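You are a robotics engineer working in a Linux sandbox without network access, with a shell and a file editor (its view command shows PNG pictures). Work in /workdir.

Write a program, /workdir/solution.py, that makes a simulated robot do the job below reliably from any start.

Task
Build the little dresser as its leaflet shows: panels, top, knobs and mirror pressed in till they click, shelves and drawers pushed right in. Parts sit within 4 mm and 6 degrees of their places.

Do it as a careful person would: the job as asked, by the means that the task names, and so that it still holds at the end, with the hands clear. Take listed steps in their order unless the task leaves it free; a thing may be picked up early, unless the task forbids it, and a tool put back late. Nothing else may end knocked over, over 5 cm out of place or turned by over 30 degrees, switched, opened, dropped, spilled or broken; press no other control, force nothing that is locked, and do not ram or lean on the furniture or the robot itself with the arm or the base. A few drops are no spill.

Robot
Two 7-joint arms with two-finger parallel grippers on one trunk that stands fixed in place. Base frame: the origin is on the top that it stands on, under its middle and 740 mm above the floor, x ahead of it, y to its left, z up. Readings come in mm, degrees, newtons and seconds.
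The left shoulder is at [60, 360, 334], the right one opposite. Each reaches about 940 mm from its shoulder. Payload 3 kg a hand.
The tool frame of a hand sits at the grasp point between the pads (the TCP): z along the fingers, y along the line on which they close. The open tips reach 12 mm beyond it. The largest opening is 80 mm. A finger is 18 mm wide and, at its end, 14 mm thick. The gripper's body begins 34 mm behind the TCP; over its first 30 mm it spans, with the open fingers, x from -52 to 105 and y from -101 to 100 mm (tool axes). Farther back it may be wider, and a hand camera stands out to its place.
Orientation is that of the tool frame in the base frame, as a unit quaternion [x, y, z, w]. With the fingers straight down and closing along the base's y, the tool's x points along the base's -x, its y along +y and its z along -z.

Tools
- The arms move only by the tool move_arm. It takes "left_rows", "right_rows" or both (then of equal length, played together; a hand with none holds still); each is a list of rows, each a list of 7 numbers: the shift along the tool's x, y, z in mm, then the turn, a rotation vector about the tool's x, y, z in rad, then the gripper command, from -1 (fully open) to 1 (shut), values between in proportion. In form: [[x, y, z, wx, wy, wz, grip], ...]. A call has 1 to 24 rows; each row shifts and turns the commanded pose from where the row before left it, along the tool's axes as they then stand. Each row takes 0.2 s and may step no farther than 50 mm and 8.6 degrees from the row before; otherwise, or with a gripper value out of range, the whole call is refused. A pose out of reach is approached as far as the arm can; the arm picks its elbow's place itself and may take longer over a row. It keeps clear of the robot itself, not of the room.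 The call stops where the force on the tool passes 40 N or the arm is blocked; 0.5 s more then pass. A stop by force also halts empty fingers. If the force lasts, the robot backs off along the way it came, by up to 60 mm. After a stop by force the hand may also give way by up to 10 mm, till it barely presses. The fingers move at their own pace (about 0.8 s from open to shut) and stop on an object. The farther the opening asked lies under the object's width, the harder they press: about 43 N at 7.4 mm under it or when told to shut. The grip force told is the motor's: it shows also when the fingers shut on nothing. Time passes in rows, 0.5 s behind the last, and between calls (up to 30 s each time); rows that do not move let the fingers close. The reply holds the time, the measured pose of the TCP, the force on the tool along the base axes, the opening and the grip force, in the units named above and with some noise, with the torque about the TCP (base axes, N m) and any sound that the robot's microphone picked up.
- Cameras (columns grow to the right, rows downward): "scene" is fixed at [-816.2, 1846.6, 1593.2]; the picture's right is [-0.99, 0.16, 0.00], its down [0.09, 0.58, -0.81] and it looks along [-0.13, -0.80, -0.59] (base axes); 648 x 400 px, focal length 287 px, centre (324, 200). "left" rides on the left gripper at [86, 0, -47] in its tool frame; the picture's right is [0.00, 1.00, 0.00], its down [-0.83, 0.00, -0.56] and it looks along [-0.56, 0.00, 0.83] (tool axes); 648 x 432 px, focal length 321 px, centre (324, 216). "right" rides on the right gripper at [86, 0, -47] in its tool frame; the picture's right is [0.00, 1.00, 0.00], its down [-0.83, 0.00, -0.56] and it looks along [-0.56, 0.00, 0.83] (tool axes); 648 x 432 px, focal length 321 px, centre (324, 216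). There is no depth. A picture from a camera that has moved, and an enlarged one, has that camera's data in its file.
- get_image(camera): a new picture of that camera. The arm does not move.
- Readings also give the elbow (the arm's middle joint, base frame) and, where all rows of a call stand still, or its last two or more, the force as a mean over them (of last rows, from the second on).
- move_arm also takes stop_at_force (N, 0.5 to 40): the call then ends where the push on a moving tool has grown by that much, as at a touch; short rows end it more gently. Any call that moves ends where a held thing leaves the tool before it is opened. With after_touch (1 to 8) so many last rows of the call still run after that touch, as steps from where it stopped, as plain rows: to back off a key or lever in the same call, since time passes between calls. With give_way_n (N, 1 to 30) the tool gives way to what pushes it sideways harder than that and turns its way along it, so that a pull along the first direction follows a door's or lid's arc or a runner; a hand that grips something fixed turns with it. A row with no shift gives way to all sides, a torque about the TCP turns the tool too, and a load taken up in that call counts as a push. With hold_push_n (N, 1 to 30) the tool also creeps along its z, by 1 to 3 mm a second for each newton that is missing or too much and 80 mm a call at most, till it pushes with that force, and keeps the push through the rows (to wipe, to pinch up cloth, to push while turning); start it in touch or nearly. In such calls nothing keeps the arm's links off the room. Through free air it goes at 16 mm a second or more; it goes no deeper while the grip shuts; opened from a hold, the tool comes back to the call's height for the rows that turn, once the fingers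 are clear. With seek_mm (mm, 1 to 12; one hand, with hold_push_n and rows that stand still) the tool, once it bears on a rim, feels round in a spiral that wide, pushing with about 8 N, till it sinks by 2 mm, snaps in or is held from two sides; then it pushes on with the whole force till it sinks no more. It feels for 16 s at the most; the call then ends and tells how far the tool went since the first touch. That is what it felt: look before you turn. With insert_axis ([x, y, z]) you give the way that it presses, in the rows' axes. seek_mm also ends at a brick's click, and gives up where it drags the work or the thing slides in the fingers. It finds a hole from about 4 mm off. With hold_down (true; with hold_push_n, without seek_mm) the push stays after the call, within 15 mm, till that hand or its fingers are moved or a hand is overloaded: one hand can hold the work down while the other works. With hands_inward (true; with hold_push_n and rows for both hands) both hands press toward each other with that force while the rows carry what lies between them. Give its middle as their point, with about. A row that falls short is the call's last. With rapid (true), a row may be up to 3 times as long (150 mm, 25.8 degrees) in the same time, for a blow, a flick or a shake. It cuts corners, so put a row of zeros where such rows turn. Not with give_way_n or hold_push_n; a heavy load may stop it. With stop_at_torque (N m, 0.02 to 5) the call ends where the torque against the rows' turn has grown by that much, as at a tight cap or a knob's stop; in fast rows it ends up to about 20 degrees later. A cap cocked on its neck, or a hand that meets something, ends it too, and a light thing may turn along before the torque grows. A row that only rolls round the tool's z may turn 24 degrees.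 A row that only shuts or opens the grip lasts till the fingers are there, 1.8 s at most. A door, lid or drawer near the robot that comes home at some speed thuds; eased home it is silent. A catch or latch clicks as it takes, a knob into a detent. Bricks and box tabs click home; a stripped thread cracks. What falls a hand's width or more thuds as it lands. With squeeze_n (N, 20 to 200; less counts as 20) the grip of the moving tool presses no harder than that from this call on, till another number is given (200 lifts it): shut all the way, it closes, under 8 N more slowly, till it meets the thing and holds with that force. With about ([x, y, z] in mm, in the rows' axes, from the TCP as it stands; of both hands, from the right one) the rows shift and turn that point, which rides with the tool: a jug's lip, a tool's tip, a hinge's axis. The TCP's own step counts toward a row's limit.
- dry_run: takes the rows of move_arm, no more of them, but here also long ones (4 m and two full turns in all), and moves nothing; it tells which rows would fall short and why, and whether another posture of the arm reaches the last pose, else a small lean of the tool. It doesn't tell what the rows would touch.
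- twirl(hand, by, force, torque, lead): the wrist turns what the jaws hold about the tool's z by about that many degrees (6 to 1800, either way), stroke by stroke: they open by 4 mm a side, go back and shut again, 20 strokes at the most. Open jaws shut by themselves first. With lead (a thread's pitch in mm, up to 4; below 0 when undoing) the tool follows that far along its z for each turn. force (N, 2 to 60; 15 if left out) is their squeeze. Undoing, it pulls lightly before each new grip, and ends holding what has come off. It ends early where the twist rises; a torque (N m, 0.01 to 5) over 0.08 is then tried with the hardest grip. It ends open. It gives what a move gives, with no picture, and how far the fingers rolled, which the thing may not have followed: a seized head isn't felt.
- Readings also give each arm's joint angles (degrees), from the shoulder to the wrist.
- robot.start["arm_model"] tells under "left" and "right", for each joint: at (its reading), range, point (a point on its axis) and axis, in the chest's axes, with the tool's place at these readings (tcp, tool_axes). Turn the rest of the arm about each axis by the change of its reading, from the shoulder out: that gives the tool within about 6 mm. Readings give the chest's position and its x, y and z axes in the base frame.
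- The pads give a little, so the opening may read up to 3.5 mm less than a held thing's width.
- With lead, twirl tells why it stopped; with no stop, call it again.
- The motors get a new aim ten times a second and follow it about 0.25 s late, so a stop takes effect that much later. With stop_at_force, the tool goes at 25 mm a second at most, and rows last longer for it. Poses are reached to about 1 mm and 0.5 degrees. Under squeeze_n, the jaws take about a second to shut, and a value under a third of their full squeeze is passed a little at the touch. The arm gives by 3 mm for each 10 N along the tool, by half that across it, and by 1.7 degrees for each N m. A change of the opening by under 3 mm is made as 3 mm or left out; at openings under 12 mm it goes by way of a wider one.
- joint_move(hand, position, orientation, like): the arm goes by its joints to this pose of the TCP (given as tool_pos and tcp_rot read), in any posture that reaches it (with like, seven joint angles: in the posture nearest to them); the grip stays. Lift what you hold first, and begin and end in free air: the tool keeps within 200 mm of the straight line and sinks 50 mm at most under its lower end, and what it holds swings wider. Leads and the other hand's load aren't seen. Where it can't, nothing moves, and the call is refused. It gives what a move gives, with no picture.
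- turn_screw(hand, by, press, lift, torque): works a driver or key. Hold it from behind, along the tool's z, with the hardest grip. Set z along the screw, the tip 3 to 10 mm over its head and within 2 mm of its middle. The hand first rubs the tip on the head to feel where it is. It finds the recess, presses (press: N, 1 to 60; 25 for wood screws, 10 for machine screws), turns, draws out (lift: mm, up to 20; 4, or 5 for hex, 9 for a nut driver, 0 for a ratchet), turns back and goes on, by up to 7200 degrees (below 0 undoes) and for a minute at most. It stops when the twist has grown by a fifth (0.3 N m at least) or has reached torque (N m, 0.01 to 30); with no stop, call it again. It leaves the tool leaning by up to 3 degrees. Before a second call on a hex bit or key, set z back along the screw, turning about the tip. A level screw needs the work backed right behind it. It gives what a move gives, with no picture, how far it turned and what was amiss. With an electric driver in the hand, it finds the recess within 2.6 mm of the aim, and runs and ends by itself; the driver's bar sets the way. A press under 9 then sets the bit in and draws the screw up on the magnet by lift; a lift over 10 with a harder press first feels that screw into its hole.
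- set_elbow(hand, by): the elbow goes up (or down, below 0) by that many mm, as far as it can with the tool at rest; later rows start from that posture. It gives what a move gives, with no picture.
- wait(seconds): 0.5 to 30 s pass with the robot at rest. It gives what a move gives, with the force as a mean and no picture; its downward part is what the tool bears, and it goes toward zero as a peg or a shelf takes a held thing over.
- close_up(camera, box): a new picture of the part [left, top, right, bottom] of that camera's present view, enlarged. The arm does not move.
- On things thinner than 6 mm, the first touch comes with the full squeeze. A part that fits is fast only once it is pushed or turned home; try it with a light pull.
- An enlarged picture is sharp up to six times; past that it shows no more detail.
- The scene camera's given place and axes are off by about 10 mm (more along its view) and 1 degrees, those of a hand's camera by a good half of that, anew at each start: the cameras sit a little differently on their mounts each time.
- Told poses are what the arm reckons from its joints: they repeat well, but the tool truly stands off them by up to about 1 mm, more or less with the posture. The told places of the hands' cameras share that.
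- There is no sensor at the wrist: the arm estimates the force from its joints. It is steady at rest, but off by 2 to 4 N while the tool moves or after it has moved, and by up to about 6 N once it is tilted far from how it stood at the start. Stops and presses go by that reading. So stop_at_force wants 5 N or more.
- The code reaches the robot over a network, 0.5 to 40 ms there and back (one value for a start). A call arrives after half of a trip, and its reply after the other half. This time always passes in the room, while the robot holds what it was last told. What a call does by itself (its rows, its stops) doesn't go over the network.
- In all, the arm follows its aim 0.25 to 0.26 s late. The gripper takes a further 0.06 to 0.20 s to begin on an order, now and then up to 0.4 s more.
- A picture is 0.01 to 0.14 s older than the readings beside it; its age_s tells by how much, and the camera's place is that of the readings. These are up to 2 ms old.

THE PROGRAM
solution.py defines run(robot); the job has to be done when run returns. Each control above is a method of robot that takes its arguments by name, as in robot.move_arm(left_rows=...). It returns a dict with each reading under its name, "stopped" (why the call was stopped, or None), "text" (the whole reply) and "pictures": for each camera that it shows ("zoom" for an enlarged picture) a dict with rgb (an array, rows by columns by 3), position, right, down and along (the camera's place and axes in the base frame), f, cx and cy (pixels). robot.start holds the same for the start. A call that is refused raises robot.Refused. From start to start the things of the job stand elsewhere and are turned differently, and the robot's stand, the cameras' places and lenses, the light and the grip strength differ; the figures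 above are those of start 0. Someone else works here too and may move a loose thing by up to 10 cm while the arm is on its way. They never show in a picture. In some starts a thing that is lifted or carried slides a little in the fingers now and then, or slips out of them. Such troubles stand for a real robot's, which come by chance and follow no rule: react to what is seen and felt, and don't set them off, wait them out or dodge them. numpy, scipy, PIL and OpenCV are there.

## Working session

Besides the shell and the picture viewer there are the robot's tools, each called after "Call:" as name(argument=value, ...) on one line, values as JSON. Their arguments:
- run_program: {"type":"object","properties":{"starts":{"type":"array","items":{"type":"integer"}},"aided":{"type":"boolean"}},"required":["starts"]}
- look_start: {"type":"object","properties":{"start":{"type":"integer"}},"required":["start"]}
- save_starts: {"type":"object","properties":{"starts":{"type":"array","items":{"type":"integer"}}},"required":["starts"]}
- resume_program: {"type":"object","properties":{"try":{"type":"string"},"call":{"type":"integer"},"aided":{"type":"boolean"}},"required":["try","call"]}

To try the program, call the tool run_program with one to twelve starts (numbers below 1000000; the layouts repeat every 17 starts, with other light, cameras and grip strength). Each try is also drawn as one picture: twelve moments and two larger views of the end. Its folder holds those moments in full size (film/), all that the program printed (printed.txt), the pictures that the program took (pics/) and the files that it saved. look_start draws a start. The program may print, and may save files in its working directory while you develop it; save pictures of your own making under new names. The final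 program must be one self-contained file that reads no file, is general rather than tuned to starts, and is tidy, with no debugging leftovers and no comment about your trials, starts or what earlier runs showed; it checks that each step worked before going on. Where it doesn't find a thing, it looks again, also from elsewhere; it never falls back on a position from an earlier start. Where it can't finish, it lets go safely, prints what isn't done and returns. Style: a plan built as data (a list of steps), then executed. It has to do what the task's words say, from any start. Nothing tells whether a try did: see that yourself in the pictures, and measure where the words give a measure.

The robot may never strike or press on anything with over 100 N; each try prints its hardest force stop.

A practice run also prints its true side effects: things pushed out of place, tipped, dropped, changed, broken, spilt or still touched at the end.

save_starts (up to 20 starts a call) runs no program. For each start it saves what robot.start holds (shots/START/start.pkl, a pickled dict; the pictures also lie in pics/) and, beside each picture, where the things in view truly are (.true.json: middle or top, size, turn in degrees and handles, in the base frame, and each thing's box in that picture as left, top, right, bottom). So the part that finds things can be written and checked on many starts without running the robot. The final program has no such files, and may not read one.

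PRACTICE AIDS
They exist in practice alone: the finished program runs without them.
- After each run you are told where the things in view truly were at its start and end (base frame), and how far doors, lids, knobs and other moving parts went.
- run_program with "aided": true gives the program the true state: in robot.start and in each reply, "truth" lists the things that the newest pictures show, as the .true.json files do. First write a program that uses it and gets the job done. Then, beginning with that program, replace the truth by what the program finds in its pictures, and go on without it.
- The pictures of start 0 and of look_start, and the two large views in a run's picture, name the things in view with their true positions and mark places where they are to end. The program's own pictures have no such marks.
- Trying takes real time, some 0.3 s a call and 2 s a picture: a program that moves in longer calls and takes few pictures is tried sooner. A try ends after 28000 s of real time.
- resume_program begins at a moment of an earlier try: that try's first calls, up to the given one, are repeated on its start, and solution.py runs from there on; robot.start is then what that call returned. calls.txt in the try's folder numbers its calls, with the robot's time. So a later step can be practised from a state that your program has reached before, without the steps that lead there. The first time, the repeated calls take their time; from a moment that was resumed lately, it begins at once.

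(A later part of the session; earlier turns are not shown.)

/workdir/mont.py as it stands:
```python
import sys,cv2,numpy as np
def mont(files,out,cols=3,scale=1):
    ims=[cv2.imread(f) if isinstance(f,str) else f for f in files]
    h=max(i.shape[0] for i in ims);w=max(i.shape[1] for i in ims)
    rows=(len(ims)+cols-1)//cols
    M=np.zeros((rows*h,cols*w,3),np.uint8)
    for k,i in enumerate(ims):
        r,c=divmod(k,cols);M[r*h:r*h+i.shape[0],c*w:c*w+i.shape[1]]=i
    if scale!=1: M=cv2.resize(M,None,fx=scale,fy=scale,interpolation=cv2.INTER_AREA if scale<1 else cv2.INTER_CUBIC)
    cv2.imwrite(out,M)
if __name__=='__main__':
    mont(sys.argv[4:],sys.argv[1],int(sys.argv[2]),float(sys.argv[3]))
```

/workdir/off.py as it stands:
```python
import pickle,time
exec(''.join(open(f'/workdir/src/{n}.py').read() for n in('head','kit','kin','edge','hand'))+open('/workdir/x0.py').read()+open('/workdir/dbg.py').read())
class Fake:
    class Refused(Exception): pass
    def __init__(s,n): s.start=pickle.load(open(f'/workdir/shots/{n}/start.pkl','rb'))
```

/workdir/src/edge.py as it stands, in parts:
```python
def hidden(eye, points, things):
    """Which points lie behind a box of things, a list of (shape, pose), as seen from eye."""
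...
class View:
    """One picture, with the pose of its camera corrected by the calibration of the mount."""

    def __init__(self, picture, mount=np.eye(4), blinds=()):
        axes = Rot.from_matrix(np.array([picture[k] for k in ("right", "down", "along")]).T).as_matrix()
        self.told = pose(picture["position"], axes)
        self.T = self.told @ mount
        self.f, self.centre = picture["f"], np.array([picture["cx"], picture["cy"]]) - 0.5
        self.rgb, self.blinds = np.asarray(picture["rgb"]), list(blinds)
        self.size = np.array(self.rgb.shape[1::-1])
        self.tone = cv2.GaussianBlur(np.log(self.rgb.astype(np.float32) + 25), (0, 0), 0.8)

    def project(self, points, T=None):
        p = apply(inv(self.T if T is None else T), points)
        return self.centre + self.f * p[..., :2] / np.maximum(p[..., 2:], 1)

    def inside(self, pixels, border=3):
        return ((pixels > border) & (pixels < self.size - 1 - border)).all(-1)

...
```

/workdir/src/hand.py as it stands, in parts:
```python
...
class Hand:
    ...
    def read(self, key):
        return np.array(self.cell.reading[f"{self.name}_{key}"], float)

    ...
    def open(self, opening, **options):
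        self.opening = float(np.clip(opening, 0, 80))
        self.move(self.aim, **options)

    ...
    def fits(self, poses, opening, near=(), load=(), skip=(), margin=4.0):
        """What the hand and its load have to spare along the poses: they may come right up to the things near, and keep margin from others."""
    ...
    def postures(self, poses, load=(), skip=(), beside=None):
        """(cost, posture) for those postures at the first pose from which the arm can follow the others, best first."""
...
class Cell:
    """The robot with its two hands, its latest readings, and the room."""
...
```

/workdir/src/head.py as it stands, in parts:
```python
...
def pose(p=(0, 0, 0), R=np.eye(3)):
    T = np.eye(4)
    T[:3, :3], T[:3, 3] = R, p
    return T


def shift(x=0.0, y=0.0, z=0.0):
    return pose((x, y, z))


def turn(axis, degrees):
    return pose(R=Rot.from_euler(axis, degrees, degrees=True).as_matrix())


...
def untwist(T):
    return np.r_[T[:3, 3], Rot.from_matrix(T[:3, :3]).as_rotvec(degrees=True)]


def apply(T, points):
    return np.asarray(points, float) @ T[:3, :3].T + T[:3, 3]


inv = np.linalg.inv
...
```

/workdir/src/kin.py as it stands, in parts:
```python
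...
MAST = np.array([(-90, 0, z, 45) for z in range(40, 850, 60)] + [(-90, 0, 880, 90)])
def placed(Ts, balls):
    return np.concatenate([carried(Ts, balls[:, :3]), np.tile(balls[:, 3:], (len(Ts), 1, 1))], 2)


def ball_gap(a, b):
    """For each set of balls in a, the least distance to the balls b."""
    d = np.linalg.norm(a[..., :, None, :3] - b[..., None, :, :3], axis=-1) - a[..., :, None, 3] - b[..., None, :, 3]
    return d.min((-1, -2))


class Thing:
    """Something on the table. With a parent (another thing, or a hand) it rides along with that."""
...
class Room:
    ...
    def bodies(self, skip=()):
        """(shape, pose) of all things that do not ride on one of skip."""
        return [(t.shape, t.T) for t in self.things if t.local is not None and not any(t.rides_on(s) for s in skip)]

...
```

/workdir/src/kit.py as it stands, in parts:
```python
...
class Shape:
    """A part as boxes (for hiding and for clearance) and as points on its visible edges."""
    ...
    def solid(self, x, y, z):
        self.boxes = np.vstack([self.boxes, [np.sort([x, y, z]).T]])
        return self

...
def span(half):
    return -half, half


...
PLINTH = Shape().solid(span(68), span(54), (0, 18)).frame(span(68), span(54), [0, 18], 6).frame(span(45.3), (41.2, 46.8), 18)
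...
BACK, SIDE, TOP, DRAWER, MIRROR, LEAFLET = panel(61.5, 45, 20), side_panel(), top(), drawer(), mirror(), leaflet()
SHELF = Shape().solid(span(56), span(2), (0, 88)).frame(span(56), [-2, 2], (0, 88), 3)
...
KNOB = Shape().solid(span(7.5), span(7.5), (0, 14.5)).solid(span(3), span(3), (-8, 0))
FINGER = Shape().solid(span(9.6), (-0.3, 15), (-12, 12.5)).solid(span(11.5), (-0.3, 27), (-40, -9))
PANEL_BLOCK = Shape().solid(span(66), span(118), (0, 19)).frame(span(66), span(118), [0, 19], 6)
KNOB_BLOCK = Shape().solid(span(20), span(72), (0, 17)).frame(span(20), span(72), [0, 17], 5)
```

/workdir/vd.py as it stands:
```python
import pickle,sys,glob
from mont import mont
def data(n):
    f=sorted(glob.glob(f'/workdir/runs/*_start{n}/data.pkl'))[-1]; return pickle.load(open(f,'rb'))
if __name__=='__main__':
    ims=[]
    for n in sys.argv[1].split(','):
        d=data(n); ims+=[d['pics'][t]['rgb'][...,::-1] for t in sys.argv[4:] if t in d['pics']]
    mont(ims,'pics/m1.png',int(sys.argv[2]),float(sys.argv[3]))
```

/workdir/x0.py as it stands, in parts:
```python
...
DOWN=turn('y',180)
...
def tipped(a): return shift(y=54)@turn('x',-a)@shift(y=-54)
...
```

View /workdir/pics/m1.png

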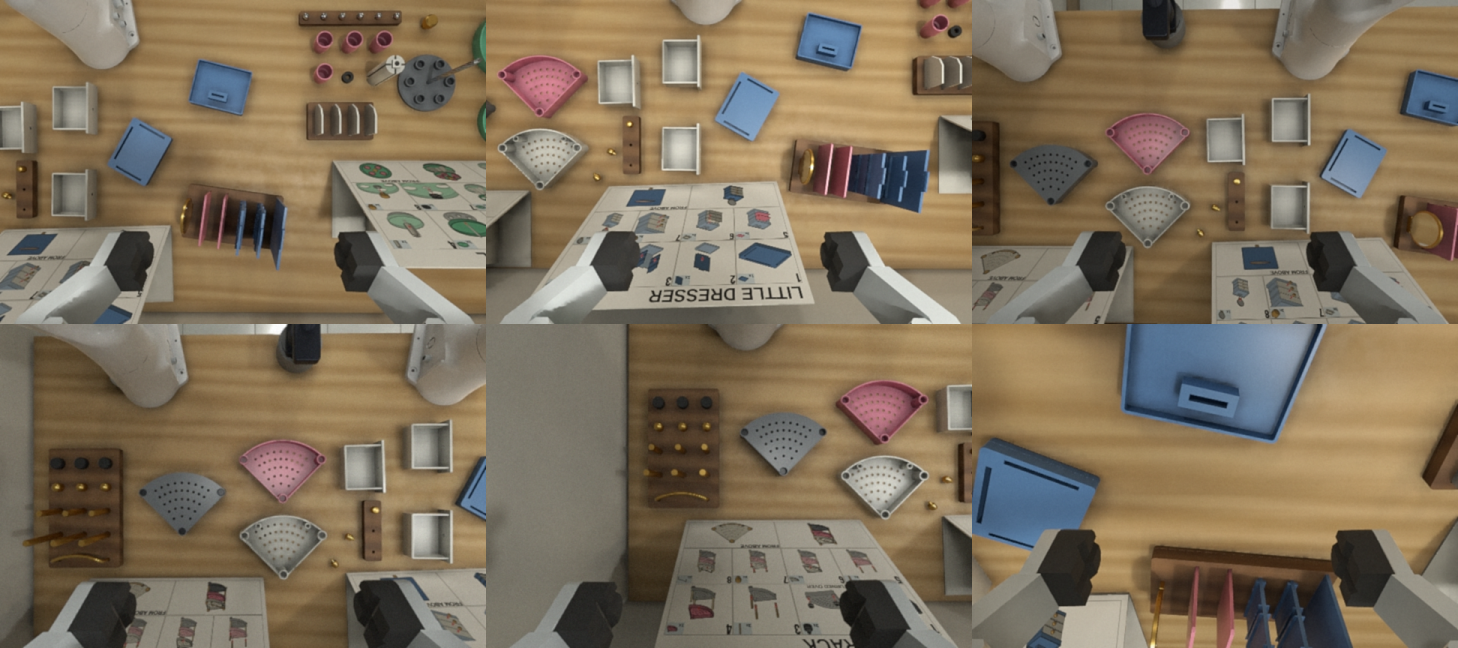

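```bash
cd /workdir && cat > tw.py <<'E'
# room from truth (development only)
def truth_world(c,truth):
    W={}; cnt={}
    def add(n,s,T,par=None):
        W[n]=Thing(n,s,T,W.get(par)); c.room.things.append(W[n])
    g=lambda s:[t for t in truth if t['name']==s]
    P=lambda t,a=0:shift(*t['centre'][:2])@turn('z',t['yaw']+a)
    add('plinth',PLINTH,P(g('dresser plinth')[0])); add('top',TOP,P(g('dresser top')[0]))
    b=g('back panel')[0]; add('block',PANEL_BLOCK,P(b)@shift(y=-102.5))
    add('back',BACK,shift(0,102.5,19),'block'); add('side0',SIDE,shift(0,61.5,19),'block'); add('side1',SIDE,shift(0,20.5,19),'block')
    add('mirror',MIRROR,shift(0,-102.5,19),'block'); add('shelf0',SHELF,shift(0,-20.5,5),'block'); add('shelf1',SHELF,shift(0,-61.5,5),'block')
    for k,t in enumerate(g('little drawer')): add(f'drawer{k}',DRAWER,P(t)@turn('x',90)@shift(z=44.35))
    add('kb',KNOB_BLOCK,P(g('knob block')[0]))
    for k,t in enumerate(g('drawer knob')): add(f'knob{k}',KNOB,P(t)@(shift(z=17) if t['tilt']<30 else shift(z=8)@turn('x',90)@shift(z=-3.6)))
    for k,t in enumerate(truth):
        if 'leaflet' in t['name']: add(f'leaflet{k}',LEAFLET,P(t))
        elif any(s in t['name'] for s in('tray','divider','cup','ball','column')):
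            sz=t['size']
            if 'tray' in t['name']: add(f'c{k}',Shape().solid(span(85),span(60),(0,30)),P(t))
            else: add(f'c{k}',Shape().solid(span(sz[0]/2),span(sz[1]/2),(0,t['foot_top_z'][1])),P(t))
    return W
class FakeD:
    class Refused(Exception): pass
    def __init__(s,n):
        from vd import data
        s.d=data(n); s.start=s.d['start']
E
cat > s1.py <<'E'
exec(open('off.py').read()); exec(open('tw.py').read())
import sys
BOX=Shape().solid(span(68),span(54),(0,162))
def sites(c,W,slide):
    room=c.room; bodies=room.bodies([W[k] for k in('plinth','top','back','side0','side1')])
    tp=lambda a:shift(y=-slide*a/90)@tipped(a)
    foot=np.array([(x,y,12,12) for x in np.linspace(-62,62,7) for y in np.arange(-48,222-slide,19)]+[(x,y,z,12) for x in (-62,0,62) for y in(-48,0,60,130,216-slide) for z in(60,110)])
    out=[]
    for h in c.hands:
        b=h.arm.points[0,:2]
        C=np.array([(x,y,r,o) for x in range(0,620,20) for y in range(-600,1000,20) for r in [np.hypot(x-b[0],y-b[1])] if 380<r<700 for o in(-120,-105,-90,-75,-60,60,75,90,105,120)])
        psi=np.degrees(np.arctan2(C[:,1]-b[1],C[:,0]-b[0]))+C[:,3]-90
        Ts=np.tile(np.eye(4),(len(C),1,1)); Ts[:,:3,:3]=Rot.from_euler('z',psi,degrees=True).as_matrix(); Ts[:,:2,3]=C[:,:2]; Ts=Ts@shift(y=slide-138)
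        B=placed(Ts,foot)
        gap=np.minimum(room.gap(B,bodies,False),ball_gap(B,np.vstack([k.arm.column for k in c.hands]+[MAST]))-30)
        gap=np.minimum(gap,B[...,0].min(1)+60)
        cost=((C[:,2]-520)/130)**2+((abs(C[:,3])-90)/35)**2+20/(gap.clip(0,40)+4)
        out+=[(cost[k],h,Ts[k],C[k],gap[k]) for k in np.flatnonzero(gap>3)]
    out.sort(key=lambda v:v[0]); tried=[]; found=0
    for cost,h,T,C,gap in out:
        if any(h is k and np.abs(untwist(inv(U)@T)*(1,1,1,1,1,2)).max()<35 for k,U in tried): continue
        tried.append((h,T))
        if len(tried)>60: break
        for flip,lean in itertools.product((0,180),(-40,-30)):
            g=shift(0,24,168)@turn('x',-lean)@turn('z',90+flip)@DOWN
            way=[T@g@shift(z=-60)]+[T@tp(a)@g for a in range(0,91,15)]+[T@tp(90)@g@shift(z=-60)]
            if h.fits(way,62,skip=[W[k] for k in('plinth','top','back','side0','side1')])>0:
                p=h.postures(way,[(BOX,inv(g))],skip=[W[k] for k in('plinth','top','back','side0','side1')])
                if p:
                    print('  ',slide,h.name,C.round(),'gap',round(gap),'flip',flip,lean,'cost',round(p[0][0],1),'try',len(tried),'of',len(out)); found+=1; break
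        if found>=2: break
    if not found: print('  ',slide,'none of',len(out))
for n in map(int,sys.argv[1:]):
    r=FakeD(n); c=Cell(r); W=truth_world(c,r.d['truth']); t=time.time(); print(n)
    sites(c,W,0); sites(c,W,80); print('  t',round(time.time()-t))
E
(python3 s1.py 0 1 2 3 4 5 6 7 > o1.txt & python3 s1.py 8 9 10 11 12 13 14 15 > o2.txt; wait); cat o1.txt o2.txt
```

```text
0
   0 left [ 80. 880. 520.  90.] gap 45 flip 0 -40 cost 2.5 try 2 of 1479
   0 left [120. 880. 523.  90.] gap 37 flip 0 -40 cost 2.8 try 7 of 1479
   80 left [ 60. 880. 520.  90.] gap 42 flip 0 -40 cost 2.4 try 1 of 2834
   80 left [100. 880. 522.  90.] gap 45 flip 0 -40 cost 2.4 try 9 of 2834
  t 18
1
   0 left [ 80. 880. 520.  90.] gap 45 flip 0 -40 cost 2.5 try 2 of 1304
   0 left [120. 880. 523.  90.] gap 38 flip 0 -40 cost 2.8 try 8 of 1304
   80 left [ 60. 880. 520.  90.] gap 42 flip 0 -40 cost 2.4 try 1 of 2539
   80 left [100. 880. 522.  90.] gap 45 flip 0 -40 cost 2.4 try 10 of 2539
  t 19
2
   0 left [ 80. 880. 520.  90.] gap 45 flip 0 -40 cost 2.5 try 1 of 1338
   0 left [120. 880. 524.  90.] gap 37 flip 0 -40 cost 2.8 try 4 of 1338
   80 left [ 60. 880. 520.  90.] gap 42 flip 0 -40 cost 2.4 try 3 of 2636
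   80 left [100. 880. 522.  90.] gap 45 flip 0 -40 cost 2.4 try 7 of 2636
  t 19
3
   0 left [ 80. 880. 520.  90.] gap 45 flip 0 -40 cost 2.6 try 1 of 993
   0 left [120. 880. 523.  90.] gap 38 flip 0 -40 cost 2.8 try 3 of 993
   80 left [ 60. 880. 520.  90.] gap 42 flip 0 -40 cost 2.5 try 1 of 1886
   80 left [100. 880. 521.  90.] gap 45 flip 0 -40 cost 2.5 try 4 of 1886
  t 17
4
   0 left [160. 780. 432. 105.] gap 33 flip 0 -40 cost 3.0 try 4 of 360
   0 left [140. 760. 408.  90.] gap 39 flip 0 -40 cost 2.9 try 5 of 360
   80 left [240. 760. 439. -75.] gap 37 flip 0 -40 cost 2.3 try 10 of 952
   80 left [180. 780. 437. -75.] gap 32 flip 0 -40 cost 2.1 try 18 of 952
  t 18
5
   0 left [ 80. 880. 520.  90.] gap 45 flip 0 -40 cost 2.6 try 1 of 2918
   0 left [120. 880. 523.  90.] gap 45 flip 0 -40 cost 2.7 try 2 of 2918
   80 left [ 60. 880. 520.  90.] gap 42 flip 0 -40 cost 2.6 try 1 of 3948
   80 left [100. 880. 522. -90.] gap 45 flip 0 -40 cost 2.1 try 2 of 3948
  t 19
6
   0 left [ 80. 880. 521.  90.] gap 45 flip 0 -40 cost 2.7 try 1 of 2750
   0 left [120. 880. 524.  90.] gap 45 flip 0 -40 cost 2.8 try 2 of 2750
   80 left [ 60. 880. 520.  90.] gap 42 flip 0 -40 cost 2.6 try 1 of 3834
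   80 left [100. 880. 522. -90.] gap 45 flip 0 -40 cost 2.0 try 2 of 3834
  t 15
7
   0 left [ 60. 880. 520.  90.] gap 40 flip 0 -40 cost 2.6 try 1 of 1161
   0 left [100. 880. 522.  90.] gap 45 flip 0 -40 cost 2.7 try 3 of 1161
   80 left [ 60. 880. 520.  90.] gap 42 flip 0 -40 cost 2.5 try 1 of 2087
   80 left [100. 880. 522.  90.] gap 45 flip 0 -40 cost 2.5 try 4 of 2087
  t 15bash:  3071 Killed                     python3 s1.py 8 9 10 11 12 13 14 15 > o2.txt
```

```bash
cd /workdir && free -m | head -2 && cat > p1.py <<'E'
exec(open('off.py').read()); exec(open('tw.py').read())
import collections
S=collections.defaultdict(list)
def chroma(rgb):
    t=np.log(cv2.GaussianBlur(rgb.astype(np.float32),(0,0),0.8)+8); return np.stack([t[...,0]-t[...,1],t[...,2]-t[...,1],t[...,1]],-1)
for n in range(16):
    r=FakeD(n); c=Cell(r); W=truth_world(c,r.d['truth']); row=[]
    for tag in('lS0','lS1','rS0','rS1'):
        v=View(r.d['pics'][tag]); C=chroma(v.rgb)
        m=(C[...,0]>0.1)&(C[...,1]<-0.3); wood=np.median(C[m],0); row.append(wood)
        def samp(k,name,pts):
            px=v.project(apply(W[name].T,pts)); px=px[v.inside(px)&(px[:,1]<290)].round().astype(int); S[k]+=list(C[px[:,1],px[:,0]]-wood)
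        G=lambda a,b,z:np.array([(x,y,z) for x in np.linspace(-a,a,5) for y in np.linspace(-b,b,5)])
        samp('blue','plinth',G(35,25,18)); samp('top','top',G(40,30,12)); samp('brown','kb',G(5,55,17))
        for k in range(3): samp('white',f'drawer{k}',[(x,20,z) for x in(-25,0,25) for z in(-25,-45,-65)])
        samp('pink','shelf0',[(x,0,z) for x in(-25,0,25) for z in(60,70)])
        S['wood']+=list(C[m][::300]-wood)
    print(n,np.round(row,2)[[0,2]].tolist())
for k,v in S.items(): print(k,np.percentile(v,[2,10,50,90,98],axis=0).T.round(2).tolist())
E
python3 p1.py
```

```text
               total        used        free      shared  buff/cache   available
Mem:            3984         246        3818          13          85        3737
0 [[0.20000000298023224, -0.3199999928474426, 5.059999942779541], [0.17000000178813934, -0.3199999928474426, 5.170000076293945]]
1 [[0.12999999523162842, -0.3199999928474426, 4.869999885559082], [0.17000000178813934, -0.3400000035762787, 5.28000020980835]]
2 [[0.17000000178813934, -0.3199999928474426, 4.840000152587891], [0.17000000178813934, -0.33000001311302185, 4.980000019073486]]
3 [[0.20000000298023224, -0.3499999940395355, 5.079999923706055], [0.20999999344348907, -0.3400000035762787, 4.900000095367432]]
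4 [[0.20000000298023224, -0.36000001430511475, 4.71999979019165], [0.1899999976158142, -0.3499999940395355, 4.670000076293945]]
5 [[0.1599999964237213, -0.33000001311302185, 5.079999923706055], [0.18000000715255737, -0.3400000035762787, 4.900000095367432]]
6 [[0.1899999976158142, -0.3199999928474426, 5.090000152587891], [0.20000000298023224, -0.3400000035762787, 5.099999904632568]]
7 [[0.1899999976158142, -0.33000001311302185, 5.019999980926514], [0.17000000178813934, -0.33000001311302185, 4.909999847412109]]
8 [[0.1899999976158142, -0.3400000035762787, 4.889999866485596], [0.17000000178813934, -0.3400000035762787, 5.070000171661377]]
9 [[0.17000000178813934, -0.33000001311302185, 4.989999771118164], [0.2800000011920929, -0.3799999952316284, 4.989999771118164]]
10 [[0.17000000178813934, -0.3400000035762787, 5.03000020980835], [0.18000000715255737, -0.3499999940395355, 5.050000190734863]]
11 [[0.18000000715255737, -0.3499999940395355, 4.909999847412109], [0.1899999976158142, -0.3400000035762787, 4.96999979019165]]
12 [[0.20000000298023224, -0.3499999940395355, 5.059999942779541], [0.20999999344348907, -0.3400000035762787, 4.980000019073486]]
13 [[0.1899999976158142, -0.3400000035762787, 5.099999904632568], [0.1899999976158142, -0.36000001430511475, 5.130000114440918]]
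14 [[0.25, -0.3700000047683716, 4.880000114440918], [0.25, -0.36000001430511475, 5.039999961853027]]
15 [[0.18000000715255737, -0.3700000047683716, 5.119999885559082], [0.1899999976158142, -0.3799999952316284, 5.110000133514404]]
blue [[-0.5, -0.49, -0.41, -0.33, -0.3], [0.43, 0.49, 0.56, 0.6, 0.61], [-0.05, 0.05, 0.19, 0.29, 0.37]]
top [[-0.58, -0.5, -0.45, -0.35, -0.29], [0.43, 0.52, 0.58, 0.62, 0.72], [-0.79, -0.2, 0.06, 0.19, 0.33]]
brown [[-0.07, 0.02, 0.06, 0.09, 0.16], [-0.24, -0.01, 0.07, 0.13, 0.16], [-0.84, -0.51, -0.27, -0.09, 0.27]]
white [[-0.19, -0.19, -0.18, -0.17, -0.16], [0.26, 0.28, 0.3, 0.32, 0.33], [-0.28, 0.01, 0.32, 0.48, 0.59]]
pink [[-0.03, 0.12, 0.29, 0.54, 0.57], [0.29, 0.35, 0.41, 0.45, 0.47], [-1.41, -1.11, -0.83, -0.12, 0.12]]
wood [[-0.03, -0.02, 0.0, 0.03, 0.11], [-0.09, -0.05, -0.0, 0.03, 0.05], [-0.73, -0.34, 0.0, 0.15, 0.25]]
```

```bash
cd /workdir && cat > p1.py <<'E'
exec(open('off.py').read()); exec(open('tw.py').read())
from mont import mont
def chroma(rgb):
    t=np.log(cv2.GaussianBlur(rgb.astype(np.float32),(0,0),0.8)+4); C=np.stack([t[...,0]-t[...,1],t[...,2]-t[...,1],t[...,1]],-1)
    m=(C[...,0]>0.08)&(C[...,1]<-0.15)&(C[...,2]>4); return C-np.median(C[m],0),np.median(C[m],0)
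ims=[]
for n,tag in((4,'lS2'),(9,'rS0'),(1,'lS0')):
    r=FakeD(n); v=View(r.d['pics'][tag]); C,w=chroma(v.rgb); print(w)
    ims+=[v.rgb[...,::-1],np.clip(128+C[...,[2,1,0]]*(100,500,700),0,255).astype(np.uint8)]
mont(ims,'pics/m1.png',2,1)
E
python3 p1.py
```

```text
[ 0.19 -0.37  4.8 ]
[ 0.29 -0.38  4.96]
[ 0.12 -0.3   4.96]
```

View /workdir/pics/m1.png

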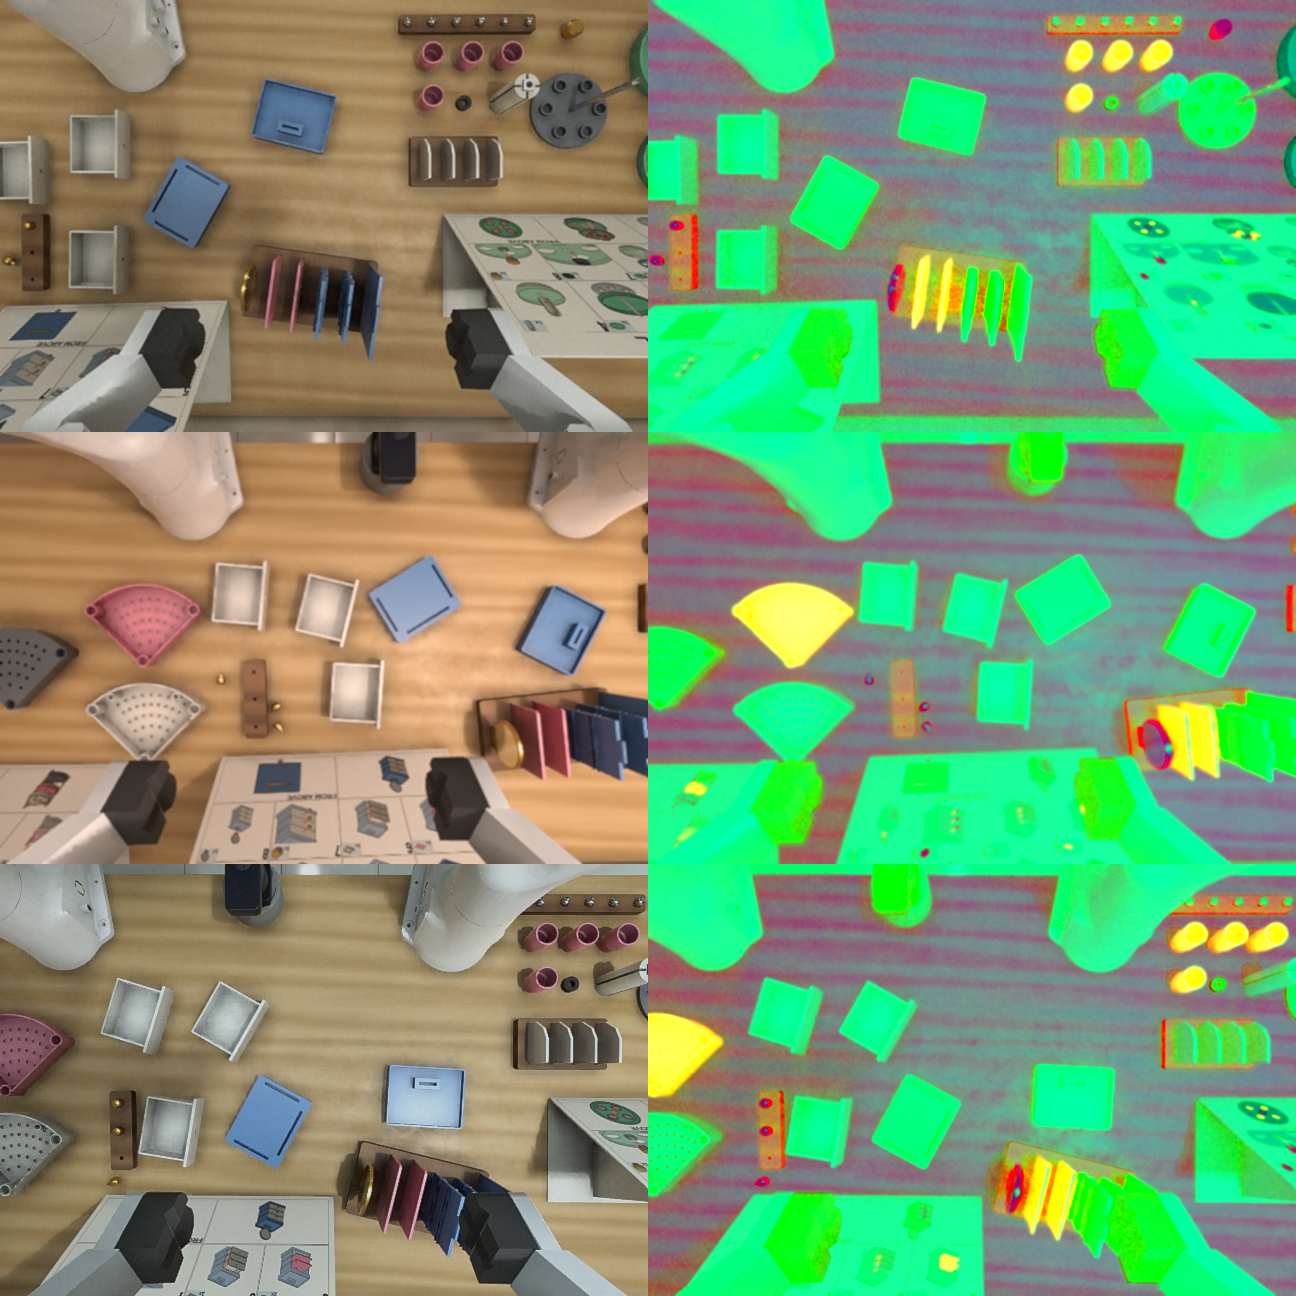

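```bash
cd /workdir
python3 - <<'E'
from vd import data
import numpy as np
for n in range(16):
    T=data(n)['truth']; print(n,[(t['name'][:6],round(t['centre'][0]),round(t['centre'][1]),round(t['yaw'])) for t in T if 'leaflet' in t['name'] or 'knob b' in t['name']])
E
cat > src/see.py <<'E'


# ---------------------------------------------------------------- finding things by their colour

def chroma(rgb):
    """Logarithms of red over green, of blue over green, and of green."""
    r, g, b = np.moveaxis(np.log(cv2.GaussianBlur(np.asarray(rgb, np.float32), (0, 0), 0.7) + 4), -1, 0)
    return np.dstack([r - g, b - g, g])


def table_tint(views):
    """The chroma of the table's wood, which fills most of these views."""
    c = np.vstack([chroma(view.rgb)[::4, ::4].reshape(-1, 3) for view in views])
    c = c[(c[:, 0] - c[:, 1] > 0.25) & (c[:, 1] < -0.1) & (c[:, 2] > 3.8)]
    return np.median(c, 0)


def colours(view):
    """How much each pixel is of each colour (0 to 1), judged against the table's wood."""
    red, blue, light = np.moveaxis(chroma(view.rgb) - view.tint, -1, 0)
    warm = red + 0.5 * blue
    over = lambda value, level, soft: np.clip(0.5 + (value - level) / soft, 0, 1).astype(np.float32)
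    dull = over(-blue, -0.19, 0.08)
    return {"wood": over(-np.abs(warm), -0.05, 0.03) * dull * over(blue, -0.17, 0.06),
            "brown": over(warm, 0.05, 0.04) * over(-warm, -0.27, 0.1) * over(-blue, -0.26, 0.08) * over(blue, -0.2, 0.1),
            "white": (1 - dull) * over(-blue, -0.43, 0.08) * over(-np.abs(warm + 0.02), -0.1, 0.05) * over(light, -0.9, 0.3),
            "blue": over(blue, 0.42, 0.1) * over(-red, 0.25, 0.08),
            "pink": over(warm, 0.27, 0.1) * over(blue, 0.15, 0.1),
            "gold": over(-blue, 0.16, 0.1) * over(-warm, -0.08, 0.06)}


class Chart:
    """The table from above, in square cells, as several views show it."""

    def __init__(self, views, low, high, cell):
        self.views, self.low, self.cell = views, np.array(low, float), cell
        self.x, self.y = np.meshgrid(*[np.arange(a, b, cell) for a, b in zip(low, high)], indexing="ij")
        self.colours = [colours(view) for view in views]
        self.free = []
        for view in views:
            mask = np.ones(view.rgb.shape[:2], np.uint8)
            for shape, T in view.blinds:
                for box in shape.boxes:
                    corners = view.project(apply(T, list(itertools.product(*(box + [[-3], [3]]).T))))
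                    cv2.fillConvexPoly(mask, cv2.convexHull(corners.clip(-9000, 9000).astype(np.int32)), 0)
            self.free.append(mask)

    def layer(self, names, z):
        """For each view, how much the cells at height z show of these colours; not a number where it does not see them."""
        layers = []
        for view, shares, free in zip(self.views, self.colours, self.free):
            pixels = view.project(np.dstack([self.x, self.y, np.full(self.x.shape, z)])).astype(np.float32)
            share = np.where(free, sum(shares[name] for name in names.split()).clip(0, 1), np.nan).astype(np.float32)
            layers.append(cv2.remap(share, pixels, None, cv2.INTER_LINEAR, borderValue=float("nan")))
        return np.array(layers)

    def footprints(self, names, heights):
        """From 1 where the column over a cell has these colours in all views to -1 where it has not; 0 if unseen."""
        layers = np.array([np.fmin.reduce(self.layer(names, z)) for z in heights])
        return np.nan_to_num(2 * np.fmin.reduce(layers) - 1)

    def match(self, patterns, yaws, count):
        """The best places (score, pose) for patterns: each a map, and rectangles (x span, y span, weight) drawn in order."""
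        reach = int(max(np.hypot(np.abs(x).max(), np.abs(y).max()) for _, boxes in patterns for x, y, _ in boxes) / self.cell) + 1
        u, v = self.cell * np.mgrid[-reach:reach + 1, -reach:reach + 1]
        best, turned = np.full(self.x.shape, -1.0), np.zeros(self.x.shape)
        for yaw in yaws:
            c, s = np.cos(np.radians(yaw)), np.sin(np.radians(yaw))
            score = 0
            for chart, boxes in patterns:
                kernel = np.zeros(u.shape, np.float32)
                for (x0, x1), (y0, y1), weight in boxes:
                    kernel[(c * u + s * v >= x0) & (c * u + s * v < x1) & (c * v - s * u >= y0) & (c * v - s * u < y1)] = weight
                for part in (kernel > 0, kernel < 0):
                    kernel[part] /= np.abs(kernel[part]).sum()
                score = score + cv2.filter2D(chart, -1, kernel / np.abs(kernel).sum(), borderType=cv2.BORDER_CONSTANT) / len(patterns)
            turned[score > best] = yaw
            best = np.maximum(best, score)
        peaks = np.argwhere(best == ndimage.maximum_filter(best, reach))
        peaks = sorted(map(tuple, peaks), key=lambda k: -best[k])[:count]
        return [(best[k], shift(self.x[k], self.y[k]) @ turn("z", turned[k])) for k in peaks]


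def patch(x, y, rim=12):
    """The pattern of a rectangle with something else round it."""
    return [((x[0] - rim, x[1] + rim), (y[0] - rim, y[1] + rim), -1), (x, y, 1)]
E
python3 - <<'E'
import re
s=open('/workdir/src/edge.py').read()
s=s.replace("def __init__(self, picture, mount=np.eye(4), blinds=()):","def __init__(self, picture, mount=np.eye(4), blinds=(), tint=None):")
s=s.replace("self.rgb, self.blinds = np.asarray(picture[\"rgb\"]), list(blinds)","self.rgb, self.blinds, self.tint = np.asarray(picture[\"rgb\"]), list(blinds), tint")
open('/workdir/src/edge.py','w').write(s)
s=open('/workdir/off.py').read().replace("'edge','hand'","'edge','see','hand'")+"exec(open('/workdir/tw.py').read())\n"
open('/workdir/off.py','w').write(s)
E
cat >> tw.py <<'E'
def dview(d,tag,mount=np.eye(4),tint=None):
    p=d['pics'][tag]; l=p['last']; h=p['hand']; T=pose(l[h+'_tool_pos'],Rot.from_quat(l[h+'_tcp_rot']).as_matrix())
    v=View(p,mount,[(FINGER,T@turn('z',a)@shift(y=l[h+'_grip_width']/2)) for a in(0,180)],tint); v.tool=T; v.width=l[h+'_grip_width']; return v
def survey_views(d,M={'l':np.eye(4),'r':np.eye(4)}):
    out=[]
    for s,tags in(('l',('lS0','lS1','lS2')),('r',('rS0','rS1'))):
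        vs=[dview(d,t,M[s]) for t in tags if t in d['pics']]; t=table_tint(vs)
        for v in vs: v.tint=t
        out+=vs
    return out
E
cat > p2.py <<'E'
exec(open('off.py').read())
from mont import mont
ims=[]
for n in (4,9,1):
    d=FakeD(n).d; V=survey_views(d); ch=Chart(V,(-100,-700),(760,1100),3.0)
    F=lambda c,h:(ch.footprints(c,h)+1)/2
    ims+=[(255*np.dstack([F('blue',(0,18))+F('white',(0,33))*.6,F('white',(0,33))*.6+F('gold',(8,))+F('brown',(0,17))*.3,F('white',(0,33))*.6+F('pink',(25,))+F('gold',(8,))+F('brown',(0,17))*.6]).clip(0,1)).astype(np.uint8)]
    w=np.nan_to_num(np.fmax.reduce(ch.layer('wood',0))); ims+=[np.repeat((255*w).astype(np.uint8)[...,None],3,2)]
mont(ims,'pics/m1.png',2,1)
E
python3 p2.py
```

```text
0 [('dresse', 646, -58, -90), ('knob b', 425, -219, -72), ('corner', 644, -695, -90), ('carous', 458, 750, -90)]
1 [('dresse', 644, -65, -90), ('corner', 644, -695, -90), ('carous', 459, 750, -90), ('knob b', 426, -241, -89)]
2 [('dresse', 620, -88, -91), ('knob b', 422, -205, -83), ('corner', 644, -695, -90), ('carous', 458, 750, -90)]
3 [('dresse', 641, -52, -89), ('knob b', 430, -230, -90), ('corner', 644, -695, -90), ('carous', 459, 750, -90)]
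4 [('knob b', 434, 176, -90), ('dresse', 627, 328, -88), ('corner', 644, -295, -90)]
5 [('dresse', 622, 15, -88), ('knob b', 430, -130, -90), ('corner', 644, -595, -90)]
6 [('dresse', 626, 31, -90), ('corner', 644, -595, -90), ('knob b', 421, -137, -126)]
7 [('dresse', 646, -77, -91), ('carous', 459, 750, -90), ('corner', 644, -695, -90), ('knob b', 446, -243, -92)]
8 [('dresse', 628, -66, -89), ('knob b', 430, -230, -90), ('carous', 458, 750, -90), ('corner', 644, -695, -90)]
9 [('dresse', 627, -95, -88), ('knob b', 427, -244, -88), ('carous', 459, 750, -90), ('corner', 644, -695, -90)]
10 [('dresse', 623, -62, -92), ('knob b', 420, -212, -86), ('carous', 459, 750, -90), ('corner', 644, -695, -90)]
11 [('dresse', 644, -65, -90), ('corner', 644, -695, -90), ('carous', 459, 750, -90), ('knob b', 430, -230, -90)]
12 [('dresse', 631, -103, -89), ('knob b', 424, -223, -87), ('corner', 644, -695, -90), ('carous', 459, 750, -90)]
13 [('dresse', 644, -65, -90), ('knob b', 423, -221, -88), ('carous', 459, 750, -90), ('corner', 644, -695, -90)]
14 [('dresse', 640, -5, -89), ('knob b', 444, -241, -101), ('carous', 458, 750, -90), ('corner', 644, -695, -90)]
15 [('dresse', 624, -64, -89), ('knob b', 420, -227, -94), ('corner', 644, -695, -90), ('carous', 459, 750, -90)]
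```

View /workdir/pics/m1.png

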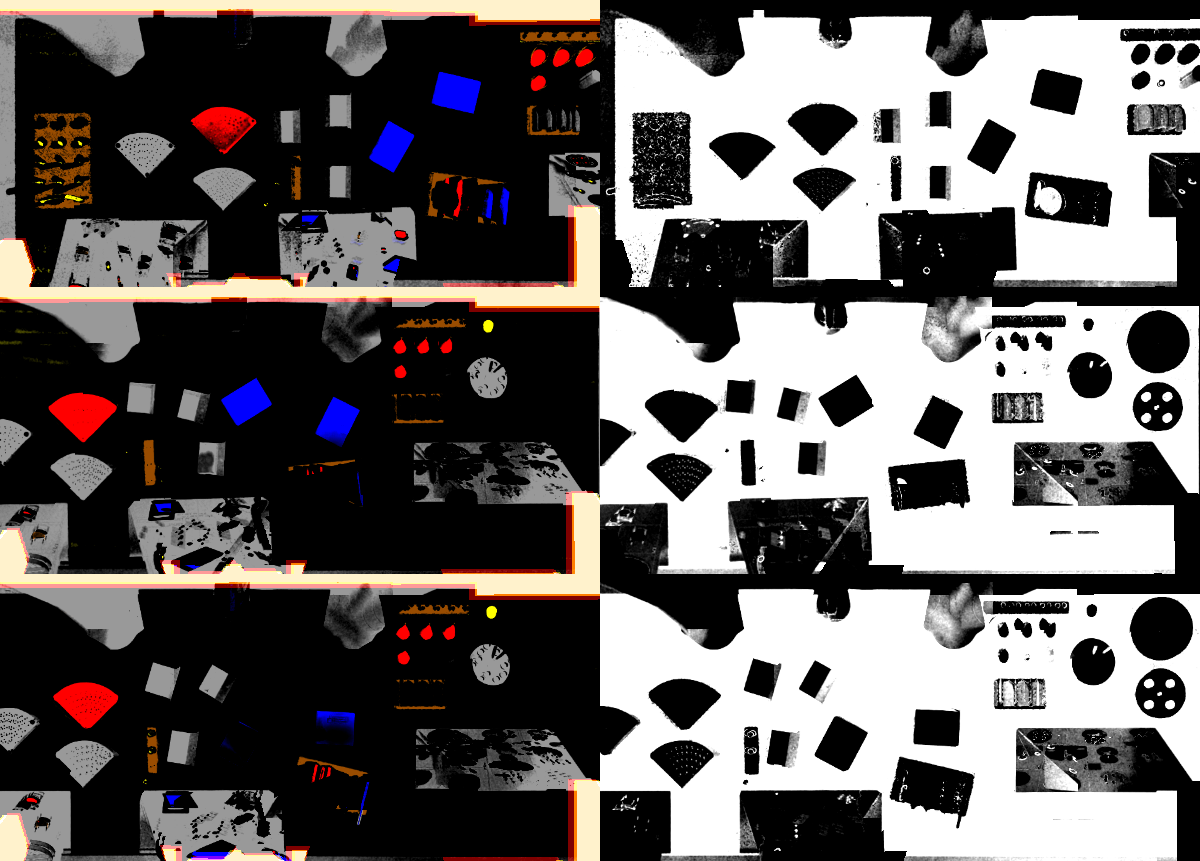

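```bash
cd /workdir && cat > p1.py <<'E'
exec(open('off.py').read())
import collections, matplotlib
E
python3 -c "import matplotlib; print(matplotlib.__version__)"; cat > p1.py <<'E'
exec(open('off.py').read())
im=np.full((700,1300,3),255,np.uint8)
col={'blue':(255,0,0),'white':(120,120,120),'front':(200,200,0),'pink':(255,0,255),'brown':(0,40,120),'wood':(0,160,255),'leaf':(0,160,0)}
rng=np.random.default_rng(0); pts=[]
for n in range(16):
    r=FakeD(n); c=Cell(r); W=truth_world(c,r.d['truth']); V=survey_views(r.d); B=c.room.bodies()[2:]
    for v in V:
        C=chroma(v.rgb)-v.tint
        def samp(k,T,p):
            w=apply(T,p); px=v.project(w); ok=v.inside(px)&~hidden(v.T[:3,3],w,B+v.blinds); px=px[ok].round().astype(int)
            pts.extend((k,x) for x in C[px[:,1],px[:,0]])
        G=lambda a,b,z,n=3:np.array([(x,y,z) for x in np.linspace(-a,a,n) for y in np.linspace(-b,b,n)])
        samp('blue',W['plinth'].T,G(35,25,18.1)); samp('blue',W['top'].T,G(40,30,12.1)); samp('brown',W['kb'].T,G(3,60,17.1,4))
        for k in range(3): samp('white',W[f'drawer{k}'].T,[(x,3.1,z) for x in(-25,25) for z in(-25,-65)]); samp('front',W[f'drawer{k}'].T,[(x,20,0.1) for x in(-25,25)])
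        samp('pink',W['shelf0'].T,[(x,y,z) for x in(-25,25) for y in(-2.1,2.1) for z in(70,)]+[(0,0,88.1)])
        P=np.c_[rng.uniform(130,520,60),rng.uniform(-300,420,60)+W['kb'].T[1,3]+230,np.zeros(60)]
        P=P[c.room.gap(np.c_[P,np.zeros(60)][:,None],B,False)>35]; samp('wood',np.eye(4),P)
for i in rng.permutation(len(pts)):
    k,(a,b,l)=pts[i]
    cv2.circle(im,(int(250+b*500),int(350-(a+.5*b)*800)),1,col[k],-1); cv2.circle(im,(int(900+b*500),int(200-l*300)),1,col[k],-1)
for t in np.arange(-.4,.81,.1):
    for x0 in(250,900): cv2.putText(im,f'{t:.1f}',(int(x0+t*500)-10,690),0,.4,(0,0,0))
for t in np.arange(-.4,.5,.1): cv2.putText(im,f'{t:.1f}',(0,int(350-t*800)+4),0,.4,(0,0,0))
for t in np.arange(-1.5,.7,.25): cv2.putText(im,f'{t:.2f}',(690,int(200-t*300)+4),0,.4,(0,0,0))
cv2.imwrite('pics/m1.png',im)
E
python3 p1.py
```

```text
Traceback (most recent call last):
  File "<string>", line 1, in <module>
    import matplotlib; print(matplotlib.__version__)
    ^^^^^^^^^^^^^^^^^
ModuleNotFoundError: No module named 'matplotlib'
```

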